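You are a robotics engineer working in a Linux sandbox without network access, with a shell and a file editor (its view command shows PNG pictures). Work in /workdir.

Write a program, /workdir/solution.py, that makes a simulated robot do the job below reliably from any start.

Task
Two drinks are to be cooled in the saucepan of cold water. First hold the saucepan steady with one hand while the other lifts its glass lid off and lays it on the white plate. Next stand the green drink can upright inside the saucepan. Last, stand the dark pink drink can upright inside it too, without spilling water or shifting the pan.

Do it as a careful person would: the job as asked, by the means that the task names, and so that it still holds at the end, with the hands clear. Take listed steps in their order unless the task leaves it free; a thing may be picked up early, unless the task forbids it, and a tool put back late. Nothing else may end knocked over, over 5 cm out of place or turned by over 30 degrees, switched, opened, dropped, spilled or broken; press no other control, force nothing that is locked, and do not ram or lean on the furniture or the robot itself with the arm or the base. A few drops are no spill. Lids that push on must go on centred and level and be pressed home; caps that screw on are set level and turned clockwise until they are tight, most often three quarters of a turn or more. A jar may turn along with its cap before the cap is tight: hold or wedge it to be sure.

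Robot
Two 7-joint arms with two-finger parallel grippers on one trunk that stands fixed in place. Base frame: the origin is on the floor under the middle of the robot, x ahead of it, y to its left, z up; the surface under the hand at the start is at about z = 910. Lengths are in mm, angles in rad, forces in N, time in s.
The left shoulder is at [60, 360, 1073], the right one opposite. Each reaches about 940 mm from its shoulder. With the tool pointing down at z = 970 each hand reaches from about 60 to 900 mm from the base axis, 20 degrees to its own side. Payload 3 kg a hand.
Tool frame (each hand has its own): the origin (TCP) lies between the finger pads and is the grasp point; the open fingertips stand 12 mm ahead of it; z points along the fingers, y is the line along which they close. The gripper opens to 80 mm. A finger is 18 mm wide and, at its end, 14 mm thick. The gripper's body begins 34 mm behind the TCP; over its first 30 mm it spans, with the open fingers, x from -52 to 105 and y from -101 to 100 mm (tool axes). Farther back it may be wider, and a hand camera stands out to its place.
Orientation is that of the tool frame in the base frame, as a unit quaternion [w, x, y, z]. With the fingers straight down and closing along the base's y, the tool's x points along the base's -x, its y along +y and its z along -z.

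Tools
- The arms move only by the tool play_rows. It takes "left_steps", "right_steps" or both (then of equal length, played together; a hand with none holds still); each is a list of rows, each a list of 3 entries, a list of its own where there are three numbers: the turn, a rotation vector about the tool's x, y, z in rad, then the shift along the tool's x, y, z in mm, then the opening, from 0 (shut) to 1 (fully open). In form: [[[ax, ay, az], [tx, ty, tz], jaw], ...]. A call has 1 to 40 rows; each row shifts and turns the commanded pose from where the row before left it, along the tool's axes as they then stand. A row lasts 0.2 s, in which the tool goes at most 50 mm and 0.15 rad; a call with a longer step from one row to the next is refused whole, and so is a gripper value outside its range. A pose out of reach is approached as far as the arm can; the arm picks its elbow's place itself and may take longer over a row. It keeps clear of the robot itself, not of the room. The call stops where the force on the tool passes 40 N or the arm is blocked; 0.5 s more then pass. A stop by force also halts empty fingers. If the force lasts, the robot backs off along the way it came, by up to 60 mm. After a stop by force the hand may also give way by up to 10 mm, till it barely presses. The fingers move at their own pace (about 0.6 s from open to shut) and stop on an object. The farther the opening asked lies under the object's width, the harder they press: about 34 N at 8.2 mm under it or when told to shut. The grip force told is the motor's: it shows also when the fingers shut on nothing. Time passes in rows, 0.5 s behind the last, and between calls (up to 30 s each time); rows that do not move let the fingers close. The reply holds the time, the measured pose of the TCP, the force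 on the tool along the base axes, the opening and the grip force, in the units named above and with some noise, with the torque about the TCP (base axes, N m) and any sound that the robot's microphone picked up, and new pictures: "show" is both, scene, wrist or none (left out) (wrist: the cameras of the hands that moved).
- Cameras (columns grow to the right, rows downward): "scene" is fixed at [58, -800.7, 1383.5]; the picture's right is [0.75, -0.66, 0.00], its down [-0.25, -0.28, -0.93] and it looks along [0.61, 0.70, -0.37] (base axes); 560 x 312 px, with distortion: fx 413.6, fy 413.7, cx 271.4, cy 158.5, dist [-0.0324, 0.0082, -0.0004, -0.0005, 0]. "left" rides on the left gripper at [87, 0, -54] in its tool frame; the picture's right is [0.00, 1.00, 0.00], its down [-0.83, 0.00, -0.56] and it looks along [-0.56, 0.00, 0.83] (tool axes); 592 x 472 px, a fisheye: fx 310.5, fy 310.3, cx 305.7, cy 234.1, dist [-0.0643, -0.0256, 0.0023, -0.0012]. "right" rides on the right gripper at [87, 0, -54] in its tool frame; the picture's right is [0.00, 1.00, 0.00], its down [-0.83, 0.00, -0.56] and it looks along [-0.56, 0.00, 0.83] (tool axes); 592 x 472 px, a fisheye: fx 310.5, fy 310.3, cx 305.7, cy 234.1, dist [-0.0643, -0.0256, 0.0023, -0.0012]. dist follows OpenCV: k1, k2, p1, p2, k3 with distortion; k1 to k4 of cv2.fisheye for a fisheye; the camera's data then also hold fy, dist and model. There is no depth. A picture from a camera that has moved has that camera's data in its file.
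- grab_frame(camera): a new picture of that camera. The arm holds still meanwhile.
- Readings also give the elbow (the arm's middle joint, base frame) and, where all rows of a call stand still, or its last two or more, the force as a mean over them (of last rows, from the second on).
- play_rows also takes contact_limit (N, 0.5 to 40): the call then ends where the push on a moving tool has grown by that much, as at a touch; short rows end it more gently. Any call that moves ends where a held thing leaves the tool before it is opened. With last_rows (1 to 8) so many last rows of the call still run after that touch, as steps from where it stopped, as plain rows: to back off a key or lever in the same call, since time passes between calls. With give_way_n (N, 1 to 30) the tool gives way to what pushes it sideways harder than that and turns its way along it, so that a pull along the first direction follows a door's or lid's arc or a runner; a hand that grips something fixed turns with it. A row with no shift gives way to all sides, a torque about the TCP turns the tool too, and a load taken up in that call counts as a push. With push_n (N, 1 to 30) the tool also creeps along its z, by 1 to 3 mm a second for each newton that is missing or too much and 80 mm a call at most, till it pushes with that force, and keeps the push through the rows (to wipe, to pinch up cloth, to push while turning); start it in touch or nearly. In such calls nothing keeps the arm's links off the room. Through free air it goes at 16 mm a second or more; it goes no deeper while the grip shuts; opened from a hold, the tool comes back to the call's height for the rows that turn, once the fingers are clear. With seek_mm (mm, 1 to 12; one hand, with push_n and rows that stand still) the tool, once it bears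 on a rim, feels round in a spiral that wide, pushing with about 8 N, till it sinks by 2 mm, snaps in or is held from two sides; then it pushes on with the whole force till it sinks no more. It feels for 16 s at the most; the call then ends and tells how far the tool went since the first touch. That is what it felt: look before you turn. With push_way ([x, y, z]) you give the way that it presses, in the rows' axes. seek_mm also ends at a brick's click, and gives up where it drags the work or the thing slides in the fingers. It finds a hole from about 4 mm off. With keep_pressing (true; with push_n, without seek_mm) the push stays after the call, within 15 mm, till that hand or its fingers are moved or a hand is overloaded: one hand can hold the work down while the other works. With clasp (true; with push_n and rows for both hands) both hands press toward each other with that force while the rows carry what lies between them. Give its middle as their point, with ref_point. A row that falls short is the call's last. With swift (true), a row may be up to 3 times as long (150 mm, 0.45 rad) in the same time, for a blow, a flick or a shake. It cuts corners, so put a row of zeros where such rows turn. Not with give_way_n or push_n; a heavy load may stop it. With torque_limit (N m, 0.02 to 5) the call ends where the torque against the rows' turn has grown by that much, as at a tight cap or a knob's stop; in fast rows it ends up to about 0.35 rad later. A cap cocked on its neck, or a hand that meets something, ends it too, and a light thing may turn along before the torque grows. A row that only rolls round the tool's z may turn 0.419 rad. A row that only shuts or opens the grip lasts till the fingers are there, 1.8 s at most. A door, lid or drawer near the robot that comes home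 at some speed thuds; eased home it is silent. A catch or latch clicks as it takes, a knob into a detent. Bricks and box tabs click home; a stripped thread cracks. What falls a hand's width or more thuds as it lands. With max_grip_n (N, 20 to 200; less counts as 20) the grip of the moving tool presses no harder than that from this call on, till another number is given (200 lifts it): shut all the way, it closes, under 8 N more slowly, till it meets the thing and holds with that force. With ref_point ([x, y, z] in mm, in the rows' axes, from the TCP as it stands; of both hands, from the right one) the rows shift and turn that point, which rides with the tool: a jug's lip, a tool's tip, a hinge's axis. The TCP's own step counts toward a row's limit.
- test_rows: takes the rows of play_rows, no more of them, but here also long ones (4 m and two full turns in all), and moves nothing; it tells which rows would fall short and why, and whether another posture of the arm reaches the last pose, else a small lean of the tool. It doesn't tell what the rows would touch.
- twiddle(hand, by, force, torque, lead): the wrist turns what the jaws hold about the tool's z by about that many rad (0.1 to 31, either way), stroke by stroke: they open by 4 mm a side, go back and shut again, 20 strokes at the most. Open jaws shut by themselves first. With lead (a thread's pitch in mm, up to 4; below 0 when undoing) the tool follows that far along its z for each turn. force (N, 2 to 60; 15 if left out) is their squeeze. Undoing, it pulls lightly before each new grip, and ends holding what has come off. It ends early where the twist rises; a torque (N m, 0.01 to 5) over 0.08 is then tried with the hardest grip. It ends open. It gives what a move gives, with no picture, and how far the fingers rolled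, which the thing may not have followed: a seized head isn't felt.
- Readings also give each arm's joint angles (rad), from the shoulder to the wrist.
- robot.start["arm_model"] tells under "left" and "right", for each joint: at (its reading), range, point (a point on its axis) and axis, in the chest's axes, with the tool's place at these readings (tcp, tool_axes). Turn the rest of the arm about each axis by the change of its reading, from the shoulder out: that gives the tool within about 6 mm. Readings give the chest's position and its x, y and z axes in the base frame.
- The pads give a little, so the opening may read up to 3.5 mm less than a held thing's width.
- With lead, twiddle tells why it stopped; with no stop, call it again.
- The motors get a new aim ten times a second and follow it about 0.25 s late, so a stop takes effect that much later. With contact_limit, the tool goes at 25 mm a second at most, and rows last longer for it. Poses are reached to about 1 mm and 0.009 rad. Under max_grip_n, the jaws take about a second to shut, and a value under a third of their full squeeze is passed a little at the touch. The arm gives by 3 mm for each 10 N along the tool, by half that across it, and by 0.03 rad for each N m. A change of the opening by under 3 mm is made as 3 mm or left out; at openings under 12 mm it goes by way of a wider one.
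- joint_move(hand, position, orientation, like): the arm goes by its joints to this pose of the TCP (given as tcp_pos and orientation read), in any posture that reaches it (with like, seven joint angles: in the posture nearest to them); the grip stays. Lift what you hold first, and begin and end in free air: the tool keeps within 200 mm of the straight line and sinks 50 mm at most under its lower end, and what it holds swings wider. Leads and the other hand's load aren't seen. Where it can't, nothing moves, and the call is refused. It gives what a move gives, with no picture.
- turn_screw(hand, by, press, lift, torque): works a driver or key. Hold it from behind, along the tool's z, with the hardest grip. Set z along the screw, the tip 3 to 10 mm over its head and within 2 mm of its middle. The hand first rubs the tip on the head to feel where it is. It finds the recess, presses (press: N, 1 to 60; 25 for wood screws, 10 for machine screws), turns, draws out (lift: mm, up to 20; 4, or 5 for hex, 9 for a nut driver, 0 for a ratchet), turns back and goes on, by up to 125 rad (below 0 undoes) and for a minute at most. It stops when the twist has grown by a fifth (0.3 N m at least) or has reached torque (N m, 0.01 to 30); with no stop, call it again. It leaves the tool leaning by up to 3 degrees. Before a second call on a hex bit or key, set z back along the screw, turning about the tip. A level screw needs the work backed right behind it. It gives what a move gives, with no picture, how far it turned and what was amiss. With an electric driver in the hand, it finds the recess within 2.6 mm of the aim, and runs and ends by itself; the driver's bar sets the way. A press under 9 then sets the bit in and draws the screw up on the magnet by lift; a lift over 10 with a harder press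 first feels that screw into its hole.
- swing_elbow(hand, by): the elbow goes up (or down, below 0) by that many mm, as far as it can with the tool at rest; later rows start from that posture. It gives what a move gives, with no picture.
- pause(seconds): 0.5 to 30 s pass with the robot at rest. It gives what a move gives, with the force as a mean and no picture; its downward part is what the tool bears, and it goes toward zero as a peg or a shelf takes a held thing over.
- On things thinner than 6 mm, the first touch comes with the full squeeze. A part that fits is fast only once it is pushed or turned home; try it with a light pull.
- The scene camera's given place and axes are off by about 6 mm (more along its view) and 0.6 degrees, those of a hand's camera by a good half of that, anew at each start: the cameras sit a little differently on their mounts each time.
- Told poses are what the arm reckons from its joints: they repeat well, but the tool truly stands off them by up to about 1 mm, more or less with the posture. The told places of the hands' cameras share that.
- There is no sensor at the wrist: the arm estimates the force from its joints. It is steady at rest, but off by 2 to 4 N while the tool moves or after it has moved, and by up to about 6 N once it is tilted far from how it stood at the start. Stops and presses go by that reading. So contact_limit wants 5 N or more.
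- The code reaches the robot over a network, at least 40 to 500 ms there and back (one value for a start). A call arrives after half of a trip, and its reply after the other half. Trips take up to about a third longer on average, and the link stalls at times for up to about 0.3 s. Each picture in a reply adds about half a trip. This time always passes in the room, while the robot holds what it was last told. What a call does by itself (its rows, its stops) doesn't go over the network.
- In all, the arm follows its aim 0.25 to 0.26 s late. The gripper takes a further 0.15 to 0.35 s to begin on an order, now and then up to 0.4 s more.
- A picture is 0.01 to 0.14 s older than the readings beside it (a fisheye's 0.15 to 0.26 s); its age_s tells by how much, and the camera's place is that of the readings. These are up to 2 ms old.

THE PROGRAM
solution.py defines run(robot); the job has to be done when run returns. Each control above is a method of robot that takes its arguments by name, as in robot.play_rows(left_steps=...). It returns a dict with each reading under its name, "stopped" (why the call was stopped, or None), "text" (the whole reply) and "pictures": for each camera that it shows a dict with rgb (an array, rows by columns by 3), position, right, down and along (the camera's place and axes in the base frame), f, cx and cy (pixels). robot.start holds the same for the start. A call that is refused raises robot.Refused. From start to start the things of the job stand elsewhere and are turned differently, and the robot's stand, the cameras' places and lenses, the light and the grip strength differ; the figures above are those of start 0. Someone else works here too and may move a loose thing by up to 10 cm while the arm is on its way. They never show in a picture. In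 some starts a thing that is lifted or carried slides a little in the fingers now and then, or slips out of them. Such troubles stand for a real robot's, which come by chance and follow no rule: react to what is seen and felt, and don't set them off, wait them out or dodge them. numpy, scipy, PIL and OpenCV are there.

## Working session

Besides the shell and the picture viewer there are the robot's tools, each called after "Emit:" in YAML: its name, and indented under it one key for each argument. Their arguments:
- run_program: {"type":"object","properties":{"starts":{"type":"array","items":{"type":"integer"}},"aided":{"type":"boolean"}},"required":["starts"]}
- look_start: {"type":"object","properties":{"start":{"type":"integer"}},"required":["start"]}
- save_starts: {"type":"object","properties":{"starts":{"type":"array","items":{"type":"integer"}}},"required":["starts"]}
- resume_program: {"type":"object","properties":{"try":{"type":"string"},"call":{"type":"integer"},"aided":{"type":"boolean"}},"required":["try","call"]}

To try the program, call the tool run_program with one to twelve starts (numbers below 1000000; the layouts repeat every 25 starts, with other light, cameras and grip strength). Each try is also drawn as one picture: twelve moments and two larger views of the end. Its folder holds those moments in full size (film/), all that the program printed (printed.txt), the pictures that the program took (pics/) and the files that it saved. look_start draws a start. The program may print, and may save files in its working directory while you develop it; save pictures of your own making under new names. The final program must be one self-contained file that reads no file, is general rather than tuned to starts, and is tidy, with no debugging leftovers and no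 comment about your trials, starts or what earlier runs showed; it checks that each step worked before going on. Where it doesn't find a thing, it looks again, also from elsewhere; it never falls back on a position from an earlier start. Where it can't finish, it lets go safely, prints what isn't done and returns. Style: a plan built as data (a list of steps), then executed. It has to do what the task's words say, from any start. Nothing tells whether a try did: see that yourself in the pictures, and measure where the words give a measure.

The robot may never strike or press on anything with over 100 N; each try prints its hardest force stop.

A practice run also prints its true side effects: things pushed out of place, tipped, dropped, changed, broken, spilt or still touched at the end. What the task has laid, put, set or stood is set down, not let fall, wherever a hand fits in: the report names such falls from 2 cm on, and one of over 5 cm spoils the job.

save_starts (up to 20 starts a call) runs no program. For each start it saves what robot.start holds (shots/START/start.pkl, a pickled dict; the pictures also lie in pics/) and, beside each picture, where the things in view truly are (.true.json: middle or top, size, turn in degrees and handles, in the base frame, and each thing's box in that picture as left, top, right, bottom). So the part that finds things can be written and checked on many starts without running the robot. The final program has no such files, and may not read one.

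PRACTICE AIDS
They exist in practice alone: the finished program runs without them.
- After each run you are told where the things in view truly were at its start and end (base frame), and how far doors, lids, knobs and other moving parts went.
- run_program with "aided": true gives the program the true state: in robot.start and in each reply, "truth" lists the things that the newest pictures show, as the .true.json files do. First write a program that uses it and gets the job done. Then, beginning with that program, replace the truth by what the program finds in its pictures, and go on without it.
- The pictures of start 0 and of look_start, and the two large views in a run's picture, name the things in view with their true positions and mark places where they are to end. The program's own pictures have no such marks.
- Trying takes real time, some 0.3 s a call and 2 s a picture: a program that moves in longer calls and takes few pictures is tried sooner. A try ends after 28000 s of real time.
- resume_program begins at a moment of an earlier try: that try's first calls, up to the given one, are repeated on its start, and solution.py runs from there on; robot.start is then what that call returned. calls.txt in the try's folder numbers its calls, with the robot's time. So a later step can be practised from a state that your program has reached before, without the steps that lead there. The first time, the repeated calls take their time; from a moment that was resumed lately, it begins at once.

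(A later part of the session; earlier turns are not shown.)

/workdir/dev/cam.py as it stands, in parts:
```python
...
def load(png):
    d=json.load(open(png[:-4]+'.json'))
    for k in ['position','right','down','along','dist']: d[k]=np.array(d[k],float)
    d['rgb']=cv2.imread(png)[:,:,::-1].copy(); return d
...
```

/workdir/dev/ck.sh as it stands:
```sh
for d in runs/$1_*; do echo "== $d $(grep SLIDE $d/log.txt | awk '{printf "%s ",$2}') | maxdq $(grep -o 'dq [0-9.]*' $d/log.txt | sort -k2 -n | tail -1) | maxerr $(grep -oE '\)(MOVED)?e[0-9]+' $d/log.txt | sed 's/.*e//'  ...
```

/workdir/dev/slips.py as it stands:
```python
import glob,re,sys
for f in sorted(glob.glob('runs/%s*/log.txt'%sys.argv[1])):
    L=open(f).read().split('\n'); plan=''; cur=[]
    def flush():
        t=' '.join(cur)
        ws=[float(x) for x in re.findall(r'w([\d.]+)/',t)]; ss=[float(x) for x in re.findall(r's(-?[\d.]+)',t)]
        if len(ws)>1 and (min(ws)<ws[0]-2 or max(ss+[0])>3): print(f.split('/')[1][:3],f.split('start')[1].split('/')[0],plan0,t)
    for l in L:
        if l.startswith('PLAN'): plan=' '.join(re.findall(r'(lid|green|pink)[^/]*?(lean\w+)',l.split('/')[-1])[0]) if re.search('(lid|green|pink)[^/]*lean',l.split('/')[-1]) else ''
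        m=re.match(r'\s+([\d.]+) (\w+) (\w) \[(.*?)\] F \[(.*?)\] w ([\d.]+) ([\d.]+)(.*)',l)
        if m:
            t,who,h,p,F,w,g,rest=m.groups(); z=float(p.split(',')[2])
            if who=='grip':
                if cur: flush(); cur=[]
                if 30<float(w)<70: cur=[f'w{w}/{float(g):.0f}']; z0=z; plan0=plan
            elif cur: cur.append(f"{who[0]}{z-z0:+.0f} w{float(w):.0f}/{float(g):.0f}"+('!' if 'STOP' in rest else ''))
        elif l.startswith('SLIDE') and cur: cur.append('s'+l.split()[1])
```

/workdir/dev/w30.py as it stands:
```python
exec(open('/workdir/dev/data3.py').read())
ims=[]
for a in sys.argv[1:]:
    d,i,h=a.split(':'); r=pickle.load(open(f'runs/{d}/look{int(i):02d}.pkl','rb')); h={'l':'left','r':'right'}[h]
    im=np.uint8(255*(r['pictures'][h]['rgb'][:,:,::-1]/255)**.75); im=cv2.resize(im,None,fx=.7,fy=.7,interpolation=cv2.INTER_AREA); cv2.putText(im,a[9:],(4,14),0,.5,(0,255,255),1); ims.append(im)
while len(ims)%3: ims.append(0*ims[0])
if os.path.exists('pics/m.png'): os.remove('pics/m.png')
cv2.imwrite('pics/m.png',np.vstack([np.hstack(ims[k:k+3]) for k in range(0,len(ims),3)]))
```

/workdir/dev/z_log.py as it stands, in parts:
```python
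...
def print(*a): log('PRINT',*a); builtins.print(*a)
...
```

View /workdir/pics/m.png

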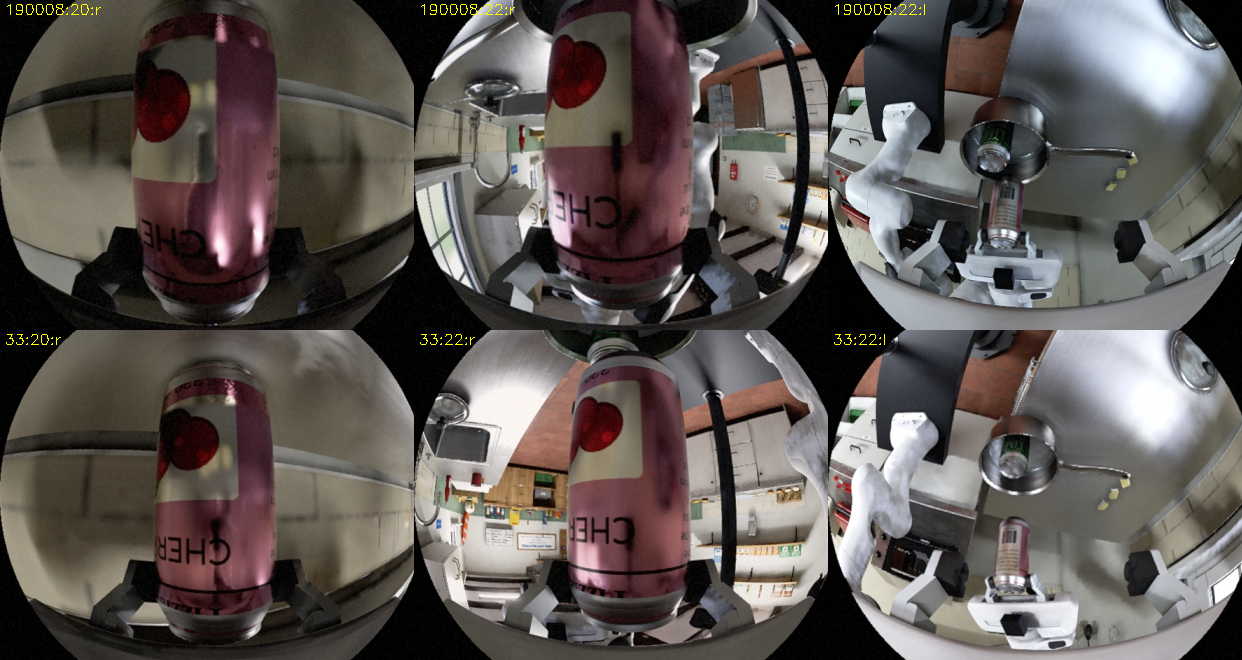

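Emit:
run_program:
  starts: [301008,302023,303003,304010,305011,306013,307017,308018,309019,310021,311000,312009]

```text
start 301008: the program ran to its end; ended at 422 s after 173 calls; force stops 0; side effects: none; picture: runs/020_start301008/film.png
truly, at the start (base frame, mm): saucepan middle [485.0, -146.0, 959.0], turned 18.0 degrees; saucepan lid middle [406.0, -172.0, 1025.0], turned 18.0 degrees; greasy plate middle [686.0, 278.0, 920.0], turned -93.0 degrees; drink can middle [841.0, 233.0, 977.0], turned -95.0 degrees; saucepan top [406.0, -172.0, 915.0], turned 18.0 degrees; drink can middle [910.0, -168.0, 977.0], turned -35.0 degrees; dishwasher tablet middle [730.0, -230.0, 917.0], turned 115.0 degrees; dishwasher tablet middle [730.0, -170.0, 917.0], turned 140.0 degrees; dishwasher tablet middle [730.0, -290.0, 917.0], turned 90.0 degrees
truly, at the end (base frame, mm): saucepan middle [485.0, -146.0, 959.0], turned 18.0 degrees; saucepan lid middle [686.0, 279.0, 952.0], turned 33.0 degrees; greasy plate middle [686.0, 278.0, 920.0], turned -93.0 degrees; drink can middle [388.0, -142.0, 982.0], turned -136.0 degrees; drink can middle [429.0, -204.0, 982.0], turned 102.0 degrees; tap spout middle [842.0, 654.0, 1182.0], turned to 0.0 degrees (shut 0.0, open 60.0); dishwasher tablet middle [730.0, -230.0, 917.0], turned 115.0 degrees; dishwasher tablet middle [730.0, -170.0, 917.0], turned 140.0 degrees; dishwasher tablet middle [730.0, -290.0, 917.0], turned 90.0 degrees
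truly, parts that move: top kitchen sink unit drawer slides from 0 (shut) to 475 (open) mm: 0 at the start, 0 to 0 on the way, 0 at the end; second kitchen sink unit drawer slides from 0 (shut) to 475 (open) mm: 0 at the start, 0 to 0 on the way, 0 at the end; tap lever turns from 0 (shut) to 40 (open) degrees: -0 at the start, -0 to -0 on the way, -0 at the end; tap spout turns from 0 (shut) to 60 (open) degrees: 0 at the start, 0 to 0 on the way, 0 at the end
Trying to stand the pink can in the pan: the right hand was held up: stopped in row 7 (right hand): the held thing left the tool.
Trying to stand the pink can in the pan: the right hand was held up: stopped in row 5 (right hand): the held thing left the tool.
Trying to stand the pink can in the pan: the right hand was held up: stopped in row 7 (right hand): the held thing left the tool.
Done: the lid lies on the plate and both cans stand in the pan.

start 302023: the program ran to its end; ended at 265 s after 101 calls; force stops 0; side effects: none; picture: runs/020_start302023/film.png
truly, at the start (base frame, mm): saucepan middle [481.0, -213.0, 959.0], turned -8.0 degrees; saucepan lid middle [398.0, -201.0, 1025.0], turned -8.0 degrees; greasy plate middle [480.0, 247.0, 920.0], turned 103.0 degrees; drink can middle [876.0, 282.0, 977.0], turned -66.0 degrees; saucepan top [398.0, -201.0, 915.0], turned -8.0 degrees; drink can middle [860.0, -228.0, 977.0], turned 0.0 degrees; dishwasher tablet middle [730.0, -230.0, 917.0], turned 115.0 degrees; dishwasher tablet middle [730.0, -290.0, 917.0], turned 90.0 degrees; dishwasher tablet middle [730.0, -170.0, 917.0], turned 140.0 degrees
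truly, at the end (base frame, mm): saucepan middle [481.0, -213.0, 959.0], turned -8.0 degrees; saucepan lid middle [482.0, 246.0, 952.0], turned 64.0 degrees; greasy plate middle [480.0, 247.0, 920.0], turned 103.0 degrees; drink can middle [380.0, -167.0, 982.0], turned -124.0 degrees; drink can middle [417.0, -235.0, 982.0], turned 119.0 degrees
truly, parts that move: top kitchen sink unit drawer slides from 0 (shut) to 475 (open) mm: 0 at the start, 0 to 0 on the way, 0 at the end; second kitchen sink unit drawer slides from 0 (shut) to 475 (open) mm: 0 at the start, 0 to 0 on the way, 0 at the end; tap spout turns from 0 (shut) to 60 (open) degrees: 0 at the start, 0 to 0 on the way, 0 at the end; tap lever turns from 0 (shut) to 40 (open) degrees: -0 at the start, -0 to -0 on the way, -0 at the end
Trying to stand the pink can in the pan: the grip on the pink can is not sound.
Done: the lid lies on the plate and both cans stand in the pan.

start 303003: the program ran to its end; ended at 207 s after 76 calls; force stops 0; side effects: none; picture: runs/020_start303003/film.png
truly, at the start (base frame, mm): saucepan middle [356.0, -88.0, 959.0], turned -167.0 degrees; saucepan lid middle [437.0, -70.0, 1025.0], turned -167.0 degrees; greasy plate middle [492.0, 218.0, 920.0], turned 116.0 degrees; drink can middle [696.0, 76.0, 977.0], turned 93.0 degrees; saucepan top [437.0, -70.0, 915.0], turned -167.0 degrees; drink can middle [677.0, 193.0, 977.0], turned 59.0 degrees; dishwasher tablet middle [730.0, -181.0, 917.0], turned 115.0 degrees; dishwasher tablet middle [730.0, -241.0, 917.0], turned 90.0 degrees; dishwasher tablet middle [730.0, -121.0, 917.0], turned 140.0 degrees
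truly, at the end (base frame, mm): saucepan middle [356.0, -89.0, 959.0], turned -167.0 degrees; saucepan lid middle [492.0, 216.0, 952.0], turned -161.0 degrees; greasy plate middle [492.0, 218.0, 920.0], turned 116.0 degrees; drink can middle [468.0, -89.0, 982.0], turned 96.0 degrees; drink can middle [408.0, -52.0, 982.0], turned 16.0 degrees; dishwasher tablet middle [730.0, -121.0, 917.0], turned 140.0 degrees; dishwasher tablet middle [730.0, -181.0, 917.0], turned 115.0 degrees; dishwasher tablet middle [730.0, -241.0, 917.0], turned 90.0 degrees
truly, parts that move: top kitchen sink unit drawer slides from 0 (shut) to 475 (open) mm: 0 at the start, 0 to 0 on the way, 0 at the end; second kitchen sink unit drawer slides from 0 (shut) to 475 (open) mm: 0 at the start, 0 to 0 on the way, 0 at the end
Done: the lid lies on the plate and both cans stand in the pan.

start 304010: the program ran to its end; ended at 212 s after 85 calls; force stops 0; side effects: none; picture: runs/020_start304010/film.png
truly, at the start (base frame, mm): saucepan middle [355.0, -146.0, 959.0], turned 165.0 degrees; saucepan lid middle [436.0, -167.0, 1025.0], turned 165.0 degrees; greasy plate middle [491.0, 316.0, 920.0], turned 7.0 degrees; drink can middle [659.0, 106.0, 977.0], turned -87.0 degrees; saucepan top [436.0, -167.0, 915.0], turned 165.0 degrees; drink can middle [865.0, 74.0, 977.0], turned 41.0 degrees; dishwasher tablet middle [730.0, -241.0, 917.0], turned 90.0 degrees; dishwasher tablet middle [730.0, -181.0, 917.0], turned 115.0 degrees; dishwasher tablet middle [730.0, -121.0, 917.0], turned 140.0 degrees
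truly, at the end (base frame, mm): saucepan middle [354.0, -148.0, 959.0], turned 166.0 degrees; saucepan lid middle [491.0, 317.0, 952.0], turned -86.0 degrees; greasy plate middle [491.0, 316.0, 920.0], turned 7.0 degrees; drink can middle [451.0, -200.0, 982.0], turned -130.0 degrees; saucepan top [435.0, -168.0, 915.0], turned 166.0 degrees; drink can middle [419.0, -134.0, 982.0], turned -8.0 degrees
truly, parts that move: top kitchen sink unit drawer slides from 0 (shut) to 475 (open) mm: 0 at the start, 0 to 0 on the way, 0 at the end; second kitchen sink unit drawer slides from 0 (shut) to 475 (open) mm: 0 at the start, 0 to 0 on the way, 0 at the end
Done: the lid lies on the plate and both cans stand in the pan.

start 305011: the program ran to its end; ended at 212 s after 81 calls; force stops 0; side effects: none; picture: runs/020_start305011/film.png
truly, at the start (base frame, mm): saucepan middle [448.0, -103.0, 959.0], turned -104.0 degrees; saucepan lid middle [468.0, -22.0, 1025.0], turned -104.0 degrees; greasy plate middle [620.0, 223.0, 920.0], turned -1.0 degrees; drink can middle [744.0, 36.0, 977.0], turned -59.0 degrees; saucepan top [468.0, -22.0, 915.0], turned -104.0 degrees; drink can middle [739.0, -126.0, 977.0], turned -89.0 degrees; dishwasher tablet middle [730.0, -221.0, 917.0], turned 140.0 degrees; dishwasher tablet middle [730.0, -281.0, 917.0], turned 115.0 degrees; dishwasher tablet middle [730.0, -341.0, 917.0], turned 90.0 degrees
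truly, at the end (base frame, mm): saucepan middle [447.0, -103.0, 959.0], turned -105.0 degrees; saucepan lid middle [618.0, 223.0, 952.0], turned -66.0 degrees; greasy plate middle [620.0, 223.0, 920.0], turned -1.0 degrees; drink can middle [466.0, 16.0, 982.0], turned -15.0 degrees; drink can middle [473.0, -60.0, 982.0], turned -30.0 degrees; tap spout middle [842.0, 604.0, 1182.0], turned to 0.0 degrees (shut 0.0, open 60.0)
truly, parts that move: top kitchen sink unit drawer slides from 0 (shut) to 475 (open) mm: 0 at the start, 0 to 0 on the way, 0 at the end; second kitchen sink unit drawer slides from 0 (shut) to 475 (open) mm: 0 at the start, 0 to 0 on the way, 0 at the end; tap lever turns from 0 (shut) to 40 (open) degrees: -0 at the start, -0 to -0 on the way, -0 at the end; tap spout turns from 0 (shut) to 60 (open) degrees: 0 at the start, 0 to 0 on the way, 0 at the end
Done: the lid lies on the plate and both cans stand in the pan.

start 306013: the program ran to its end; ended at 230 s after 82 calls; force stops 0; side effects: none; picture: runs/020_start306013/film.png
truly, at the start (base frame, mm): saucepan middle [591.0, -155.0, 959.0], turned 11.0 degrees; saucepan lid middle [509.0, -170.0, 1025.0], turned 11.0 degrees; greasy plate middle [631.0, 223.0, 920.0], turned 180.0 degrees; drink can middle [801.0, 339.0, 977.0], turned -126.0 degrees; saucepan top [509.0, -170.0, 915.0], turned 11.0 degrees; drink can middle [833.0, -16.0, 977.0], turned 3.0 degrees; dishwasher tablet middle [830.0, -230.0, 917.0], turned 115.0 degrees; dishwasher tablet middle [830.0, -290.0, 917.0], turned 90.0 degrees; dishwasher tablet middle [830.0, -170.0, 917.0], turned 140.0 degrees
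truly, at the end (base frame, mm): saucepan middle [591.0, -155.0, 959.0], turned 10.0 degrees; saucepan lid middle [630.0, 224.0, 952.0], turned 64.0 degrees; greasy plate middle [631.0, 224.0, 920.0], turned 180.0 degrees; drink can middle [529.0, -202.0, 982.0], turned 170.0 degrees; drink can middle [490.0, -138.0, 982.0], turned 4.0 degrees
truly, parts that move: top kitchen sink unit drawer slides from 0 (shut) to 475 (open) mm: 0 at the start, 0 to 0 on the way, 0 at the end; second kitchen sink unit drawer slides from 0 (shut) to 475 (open) mm: 0 at the start, 0 to 0 on the way, 0 at the end; tap spout turns from 0 (shut) to 60 (open) degrees: 0 at the start, 0 to 0 on the way, 0 at the end; tap lever turns from 0 (shut) to 40 (open) degrees: -0 at the start, -0 to -0 on the way, -0 at the end
Done: the lid lies on the plate and both cans stand in the pan.

start 307017: the program ran to its end; ended at 187 s after 79 calls; force stops 0; side effects: none; picture: runs/020_start307017/film.png
truly, at the start (base frame, mm): saucepan middle [522.0, -347.0, 959.0], turned -119.0 degrees; saucepan lid middle [562.0, -274.0, 1025.0], turned -119.0 degrees; greasy plate middle [688.0, 203.0, 920.0], turned 131.0 degrees; drink can middle [923.0, 152.0, 977.0], turned 109.0 degrees; saucepan top [562.0, -274.0, 915.0], turned -119.0 degrees; drink can middle [794.0, 18.0, 977.0], turned 92.0 degrees
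truly, at the end (base frame, mm): saucepan middle [521.0, -347.0, 959.0], turned -119.0 degrees; saucepan lid middle [689.0, 203.0, 952.0], turned -67.0 degrees; greasy plate middle [688.0, 203.0, 920.0], turned 130.0 degrees; drink can middle [562.0, -237.0, 982.0], turned 41.0 degrees; drink can middle [562.0, -312.0, 982.0], turned 112.0 degrees
truly, parts that move: top kitchen sink unit drawer slides from 0 (shut) to 475 (open) mm: 0 at the start, 0 to 0 on the way, 0 at the end; second kitchen sink unit drawer slides from 0 (shut) to 475 (open) mm: 0 at the start, 0 to 0 on the way, 0 at the end; tap lever turns from 0 (shut) to 40 (open) degrees: -0 at the start, -0 to -0 on the way, -0 at the end; tap spout turns from 0 (shut) to 60 (open) degrees: 0 at the start, 0 to 0 on the way, 0 at the end; kitchen window handle turns from 0 (shut) to 90 (open) degrees: 0 at the start, 0 to 0 on the way, 0 at the end
Done: the lid lies on the plate and both cans stand in the pan.

start 308018: the program ran to its end; ended at 262 s after 100 calls; force stops 1, the hardest at 40 N; side effects: none; picture: runs/020_start308018/film.png
truly, at the start (base frame, mm): saucepan middle [394.0, -192.0, 959.0], turned 164.0 degrees; saucepan lid middle [474.0, -215.0, 1025.0], turned 164.0 degrees; greasy plate middle [570.0, 169.0, 920.0], turned -143.0 degrees; drink can middle [770.0, 208.0, 977.0], turned -87.0 degrees; saucepan top [474.0, -215.0, 915.0], turned 164.0 degrees; drink can middle [884.0, -73.0, 977.0], turned -140.0 degrees
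truly, at the end (base frame, mm): saucepan middle [394.0, -191.0, 959.0], turned 164.0 degrees; saucepan lid middle [570.0, 170.0, 952.0], turned -151.0 degrees; greasy plate middle [570.0, 170.0, 920.0], turned -143.0 degrees; drink can middle [442.0, -194.0, 982.0], turned -105.0 degrees; drink can middle [504.0, -236.0, 982.0], turned -12.0 degrees
truly, parts that move: top kitchen sink unit drawer slides from 0 (shut) to 475 (open) mm: 0 at the start, 0 to 0 on the way, 0 at the end; tap lever turns from 0 (shut) to 40 (open) degrees: -0 at the start, -0 to -0 on the way, -0 at the end; tap spout turns from 0 (shut) to 60 (open) degrees: 0 at the start, 0 to 0 on the way, 0 at the end; second kitchen sink unit drawer slides from 0 (shut) to 475 (open) mm: 0 at the start, 0 to 0 on the way, 0 at the end
Trying to stand the green can in the pan: the green can has slid in the fingers.
Done: the lid lies on the plate and both cans stand in the pan.

start 309019: the program ran to its end; ended at 193 s after 79 calls; force stops 0; side effects: none; picture: runs/020_start309019/film.png
truly, at the start (base frame, mm): saucepan middle [386.0, -132.0, 959.0], turned 148.0 degrees; saucepan lid middle [457.0, -176.0, 1025.0], turned 148.0 degrees; greasy plate middle [466.0, 260.0, 920.0], turned 102.0 degrees; drink can middle [778.0, 231.0, 977.0], turned -102.0 degrees; saucepan top [457.0, -176.0, 915.0], turned 148.0 degrees; drink can middle [779.0, -1.0, 977.0], turned -74.0 degrees; dishwasher tablet middle [630.0, -181.0, 917.0], turned 115.0 degrees; dishwasher tablet middle [630.0, -241.0, 917.0], turned 90.0 degrees; dishwasher tablet middle [630.0, -121.0, 917.0], turned 140.0 degrees; tap spout middle [742.0, 704.0, 1182.0], turned to 0.0 degrees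 (shut 0.0, open 60.0)
truly, at the end (base frame, mm): saucepan middle [386.0, -132.0, 959.0], turned 148.0 degrees; saucepan lid middle [464.0, 262.0, 952.0], turned 158.0 degrees; greasy plate middle [466.0, 261.0, 920.0], turned 102.0 degrees; drink can middle [472.0, -202.0, 982.0], turned -164.0 degrees; drink can middle [441.0, -138.0, 982.0], turned -110.0 degrees
truly, parts that move: tap spout turns from 0 (shut) to 60 (open) degrees: 0 at the start, 0 to 0 on the way, 0 at the end; top kitchen sink unit drawer slides from 0 (shut) to 475 (open) mm: 0 at the start, 0 to 0 on the way, 0 at the end; second kitchen sink unit drawer slides from 0 (shut) to 475 (open) mm: 0 at the start, 0 to 0 on the way, 0 at the end; tap lever turns from 0 (shut) to 40 (open) degrees: -0 at the start, -0 to -0 on the way, -0 at the end
Done: the lid lies on the plate and both cans stand in the pan.

start 310021: the program ran to its end; ended at 194 s after 79 calls; force stops 0; side effects: none; picture: runs/020_start310021/film.png
truly, at the start (base frame, mm): saucepan middle [446.0, -235.0, 959.0], turned -103.0 degrees; saucepan lid middle [464.0, -154.0, 1025.0], turned -103.0 degrees; greasy plate middle [547.0, 273.0, 920.0], turned -168.0 degrees; drink can middle [641.0, 75.0, 977.0], turned -3.0 degrees; saucepan top [464.0, -154.0, 915.0], turned -103.0 degrees; drink can middle [884.0, 23.0, 977.0], turned -96.0 degrees; dishwasher tablet middle [730.0, -240.0, 917.0], turned 90.0 degrees; dishwasher tablet middle [730.0, -180.0, 917.0], turned 115.0 degrees; dishwasher tablet middle [730.0, -120.0, 917.0], turned 140.0 degrees
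truly, at the end (base frame, mm): saucepan middle [445.0, -235.0, 959.0], turned -103.0 degrees; saucepan lid middle [546.0, 274.0, 952.0], turned -68.0 degrees; greasy plate middle [547.0, 273.0, 920.0], turned -168.0 degrees; drink can middle [483.0, -186.0, 982.0], turned -34.0 degrees; saucepan top [464.0, -154.0, 915.0], turned -103.0 degrees; drink can middle [447.0, -123.0, 982.0], turned -139.0 degrees
truly, parts that move: top kitchen sink unit drawer slides from 0 (shut) to 475 (open) mm: 0 at the start, 0 to 0 on the way, 0 at the end; second kitchen sink unit drawer slides from 0 (shut) to 475 (open) mm: 0 at the start, 0 to 0 on the way, 0 at the end
Done: the lid lies on the plate and both cans stand in the pan.

start 311000: the program ran to its end; ended at 264 s after 98 calls; force stops 1, the hardest at 40 N; side effects: none; picture: runs/020_start311000/film.png
truly, at the start (base frame, mm): saucepan middle [560.0, -330.0, 959.0], turned -52.0 degrees; saucepan lid middle [508.0, -265.0, 1025.0], turned -52.0 degrees; greasy plate middle [642.0, 200.0, 920.0], turned 168.0 degrees; drink can middle [840.0, 143.0, 977.0], turned 81.0 degrees; saucepan top [508.0, -265.0, 915.0], turned -52.0 degrees; drink can middle [787.0, -81.0, 977.0], turned -69.0 degrees; dishwasher tablet middle [780.0, -291.0, 917.0], turned 90.0 degrees; dishwasher tablet middle [780.0, -231.0, 917.0], turned 115.0 degrees
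truly, at the end (base frame, mm): saucepan middle [559.0, -331.0, 959.0], turned -52.0 degrees; saucepan lid middle [642.0, 201.0, 952.0], turned 10.0 degrees; greasy plate middle [642.0, 200.0, 920.0], turned 168.0 degrees; drink can middle [528.0, -297.0, 982.0], turned 44.0 degrees; saucepan top [508.0, -265.0, 915.0], turned -52.0 degrees; drink can middle [491.0, -232.0, 982.0], turned -100.0 degrees
truly, parts that move: top kitchen sink unit drawer slides from 0 (shut) to 475 (open) mm: 0 at the start, 0 to 0 on the way, 0 at the end; second kitchen sink unit drawer slides from 0 (shut) to 475 (open) mm: 0 at the start, 0 to 0 on the way, 0 at the end
Trying to stand the green can in the pan: the left hand was held up: stopped in row 5 (left hand): the force on the tool passed its limit at 40 N (the readings are from after the stop).
Done: the lid lies on the plate and both cans stand in the pan.

start 312009: the program ran to its end; ended at 223 s after 76 calls; force stops 0; side effects: none; picture: runs/020_start312009/film.png
truly, at the start (base frame, mm): saucepan middle [604.0, -268.0, 959.0], turned -107.0 degrees; saucepan lid middle [629.0, -189.0, 1025.0], turned -107.0 degrees; greasy plate middle [562.0, 263.0, 920.0], turned 143.0 degrees; drink can middle [902.0, 368.0, 977.0], turned -115.0 degrees; saucepan top [629.0, -189.0, 915.0], turned -107.0 degrees; drink can middle [864.0, 35.0, 977.0], turned 173.0 degrees; dishwasher tablet middle [780.0, -240.0, 917.0], turned 90.0 degrees; dishwasher tablet middle [780.0, -180.0, 917.0], turned 115.0 degrees; dishwasher tablet middle [780.0, -120.0, 917.0], turned 140.0 degrees
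truly, at the end (base frame, mm): saucepan middle [604.0, -268.0, 959.0], turned -107.0 degrees; saucepan lid middle [561.0, 260.0, 952.0], turned -105.0 degrees; greasy plate middle [562.0, 263.0, 920.0], turned 143.0 degrees; drink can middle [646.0, -222.0, 982.0], turned -165.0 degrees; saucepan top [629.0, -189.0, 915.0], turned -107.0 degrees; drink can middle [611.0, -156.0, 982.0], turned 134.0 degrees; dishwasher tablet middle [780.0, -240.0, 917.0], turned 90.0 degrees
truly, parts that move: top kitchen sink unit drawer slides from 0 (shut) to 475 (open) mm: 0 at the start, 0 to 0 on the way, 0 at the end; second kitchen sink unit drawer slides from 0 (shut) to 475 (open) mm: 0 at the start, 0 to 0 on the way, 0 at the end; tap spout turns from 0 (shut) to 60 (open) degrees: 0 at the start, 0 to 0 on the way, 0 at the end; tap lever turns from 0 (shut) to 40 (open) degrees: -0 at the start, -0 to -0 on the way, -0 at the end
Done: the lid lies on the plate and both cans stand in the pan.
```

```bash
cd /workdir && sh dev/ck.sh 020; python3 dev/slips.py 020; for s in 311000 308018; do echo $s; awk '/PLAN_MOVE/{f=1} f' runs/020_start$s/log.txt | grep -v travel | cut -c1-170 | head -19; done
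```

```text
== runs/020_start301008 -0.5 -0.5 0.5 -0.5 0.0 -0.5 1.0 0.5 0.5  | maxdq dq 0.26 | maxerr 
  160.6 carry r [837.4, -207.8, 1138.4] F [-3.8, -0.4, 0.1] w 47.3 0.1  STOP stopped in row 7 (right hand): the held  ['heard'] 
  198.1 carry r [824.1, -211.5, 1122.6] F [-2.0, 0.2, -0.2] w 47.9 0.0  STOP stopped in row 5 (right hand): the held   
  243.8 carry r [803.0, -204.2, 1151.5] F [-0.2, 0.0, -0.3] w 49.8 0.1  STOP stopped in row 7 (right hand): the held  ['heard'] 
== runs/020_start302023 0.0 0 0.0 0.0 26.0 0.5 0.5  | maxdq dq 0.16 | maxerr 
== runs/020_start303003 -0.5 -0.5 -1.0 -0.5 -0.5 -0.5  | maxdq dq 0.18 | maxerr 
== runs/020_start304010 0.5 0 0.0 0.0 0.0 -0.5  | maxdq dq 0.07 | maxerr 
== runs/020_start305011 0.0 0.0 0.0 0.0 -1.0 -0.5  | maxdq dq 0.45 | maxerr 
== runs/020_start306013 -0.5 0 0.0 0.0 -0.5 0.0  | maxdq dq 0.12 | maxerr 
== runs/020_start307017 0.0 0 0.0 0.0 0.0 0.0  | maxdq dq 0.10 | maxerr 
== runs/020_start308018 0.0 0.0 19.5 0.5 0.0 5.5 0  | maxdq dq 0.14 | maxerr 
== runs/020_start309019 -0.5 3.0 -0.5 -0.5 0.0 -0.5  | maxdq dq 0.04 | maxerr 
== runs/020_start310021 -0.5 -0.5 -0.5 -0.5 0.0 -0.5  | maxdq dq 0.13 | maxerr 
== runs/020_start311000 -0.5 0 0.0 0.5 0.0 1.5  | maxdq dq 0.34 | maxerr 
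  123.1 carry l [840.5, 142.6, 1038.5] F [-1.9, 0.2, -0.5] w 61.2 0.2  STOP stopped in row 5 (left hand): the force  ['stops so far'] 
== runs/020_start312009 0.0 0 -0.5 0.0 -0.5 -0.5  | maxdq dq 0.11 | maxerr 
020 301008 pink lean57 w57.2/30 c+28 w57/30 s0.0 c+117 w47/0!
020 301008 pink lean29 w57.8/30 c+28 w58/30 s-0.5 c+101 w48/0!
020 301008 pink lean25 w57.9/24 c+29 w58/24 s1.0 c+131 w50/0!
020 302023 pink lean24 w57.8/35 c+28 w51/20 s26.0 s+29 w51/19!
020 308018 green lean29 w58.0/34 c+28 w57/34 s19.5 s+23 w56/30!
020 308018 pink lean33 w57.5/34 c+28 w57/33 s5.5 c+131 w57/33 c+132 w57/33 s0 l+130 w57/33 s+25 w57/32 s+15 w57/32!
311000
PLAN_MOVE left green can c0.9 lean22 sl0 cam-0.4
LOOK 10 aim  LID(640,200) PLA(642,199) GRE(840,142) PIN(787,-86) PAN(509,-265,-54d)
  109.5 close_in l [816.2, 155.3, 1085.7] F [0.2, 1.1, -0.7] w 79.8 0.0    
LOOK 11 aim  LID(640,200) PLA(642,199) GRE(841,142) PIN(787,-86) PAN(509,-265,-54d)
  115.5 close_in l [839.6, 142.7, 1021.4] F [-0.4, 0.5, -0.3] w 79.8 0.1    
LOOK 12 aim  LID(640,200) PLA(642,199) GRE(841,142) PIN(787,-86) PAN(508,-264,-54d)
  118.2 close_in l [839.5, 143.0, 1020.5] F [-0.6, 0.9, 1.0] w 79.8 0.1    
  120.2 grip l [839.4, 142.7, 1020.6] F [-0.5, 0.6, 1.3] w 58.1 26.8    
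  123.1 carry l [840.5, 142.6, 1038.5] F [-1.9, 0.2, -0.5] w 61.2 0.2  STOP stopped in row 5 (left hand): the force  ['stops so far'] 
PRINT Trying to stand the green can in the pan: the left hand was held up: stopped in row 5 (left hand): the force on the tool passed its limit at 40 N (the readings are 
  124.5 grip r [541.7, -480.5, 1347.7] F [0.8, -0.3, 0.2] w 80.1 0.0   ['stops so far'] 
  126.4 grip l [840.9, 144.4, 1037.5] F [-1.5, 0.9, -0.8] w 80.1 0.2   ['stops so far'] 
  130.2 release l [811.5, 176.8, 1227.9] F [0.8, 0.8, 1.1] w 80.1 0.0   ['stops so far'] 
LOOK 14 find  LID(640,200) PLA(642,199) gre(841,142) PIN(787,-85) PAN(509,-265,-54d)
LOOK 15 find  LID(641,200) PLA(642,199) gre(841,142) PIN(787,-85) PAN(509,-265,-54d)
SEEK ('green can', True, Thing(foot=array([839.5, 140.9, 910. ]), yaw=np.float64(0.0), fallen=False, lost=False, blur=inf))
LOOK 15 find  LID(641,200) PLA(642,199) GRE(839,141) PIN(787,-85) PAN(509,-265,-54d)
PLAN_MOVE left green can c1.0 lean23 sl0 cam-0.4
LOOK 16 aim  LID(641,200) PLA(642,199) GRE(840,142) PIN(787,-85) PAN(506,-265,-54d)
308018
PLAN_MOVE left green can c1.0 lean29 sl0 cam-0.5
LOOK 10 aim  LID(569,173) PLA(569,171) GRE(771,208) PIN(882,-70) PAN(473,-210,165d)
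  107.1 close_in l [737.1, 216.9, 1083.7] F [-1.8, 1.4, 1.8] w 80.0 0.2    
LOOK 11 aim  LID(569,173) PLA(569,171) GRE(772,208) PIN(882,-70) PAN(472,-211,165d)
  112.7 close_in l [769.9, 208.9, 1022.7] F [-1.2, 0.4, 1.0] w 80.0 0.0    
LOOK 12 aim  LID(569,173) pla(569,171) GRE(771,208) PIN(882,-70) PAN(472,-211,165d)
  115.3 close_in l [769.9, 208.8, 1021.4] F [-1.2, 1.4, 0.4] w 80.0 0.2    
  117.5 grip l [770.0, 209.1, 1021.7] F [-1.6, 1.5, 0.9] w 58.0 34.1    
  121.1 carry l [768.9, 209.2, 1049.4] F [-0.5, -0.9, -4.8] w 57.3 34.0    
SLIDE_BETWEEN 19.5
  124.5 sink l [769.7, 208.9, 1044.9] F [-2.3, 2.1, -1.5] w 56.1 29.9  STOP stopped in row 8 (left hand): the force  ['stops so far'] 
PRINT Trying to stand the green can in the pan: the green can has slid in the fingers.
  125.8 grip r [444.9, -301.2, 1356.7] F [-2.1, 3.5, -1.6] w 79.6 0.1   ['stops so far'] 
  127.6 grip l [769.6, 208.9, 1044.9] F [-2.0, 2.0, -0.2] w 80.0 0.1   ['stops so far'] 
  131.3 release l [728.3, 240.6, 1227.9] F [-0.8, -1.5, 0.2] w 80.0 0.0   ['stops so far'] 
LOOK 15 find  LID(569,173) PLA(569,171) gre(771,208) PIN(882,-70) PAN(473,-210,165d)
LOOK 16 find  LID(571,171) PLA(572,169) gre(771,208) PIN(882,-70) PAN(473,-210,165d)
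SEEK ('green can', True, Thing(foot=array([768.6, 208.9, 910. ]), yaw=np.float64(0.0), fallen=False, lost=False, blur=inf))
LOOK 16 find  LID(571,171) PLA(572,170) GRE(769,209) PIN(882,-70) PAN(473,-210,165d)
```

```bash
cd /workdir && grep -n -i -E "stop" runs/020_start308018/calls.txt | cut -c1-260 | head; python3 - <<'E'
import pickle
for d,i in (('020_start308018',15),('020_start311000',14)):
    r=pickle.load(open(f'runs/{d}/look{i:02d}.pkl','rb')); print(r['stops so far'])
E
OMP_NUM_THREADS=1 python3 dev/w30.py 020_start311000:13:l 020_start311000:13:r 020_start311000:14:l 020_start308018:13:l 020_start308018:14:l 020_start308018:14:r
```

```text
1, the hardest at 40 N
1, the hardest at 40 N
```

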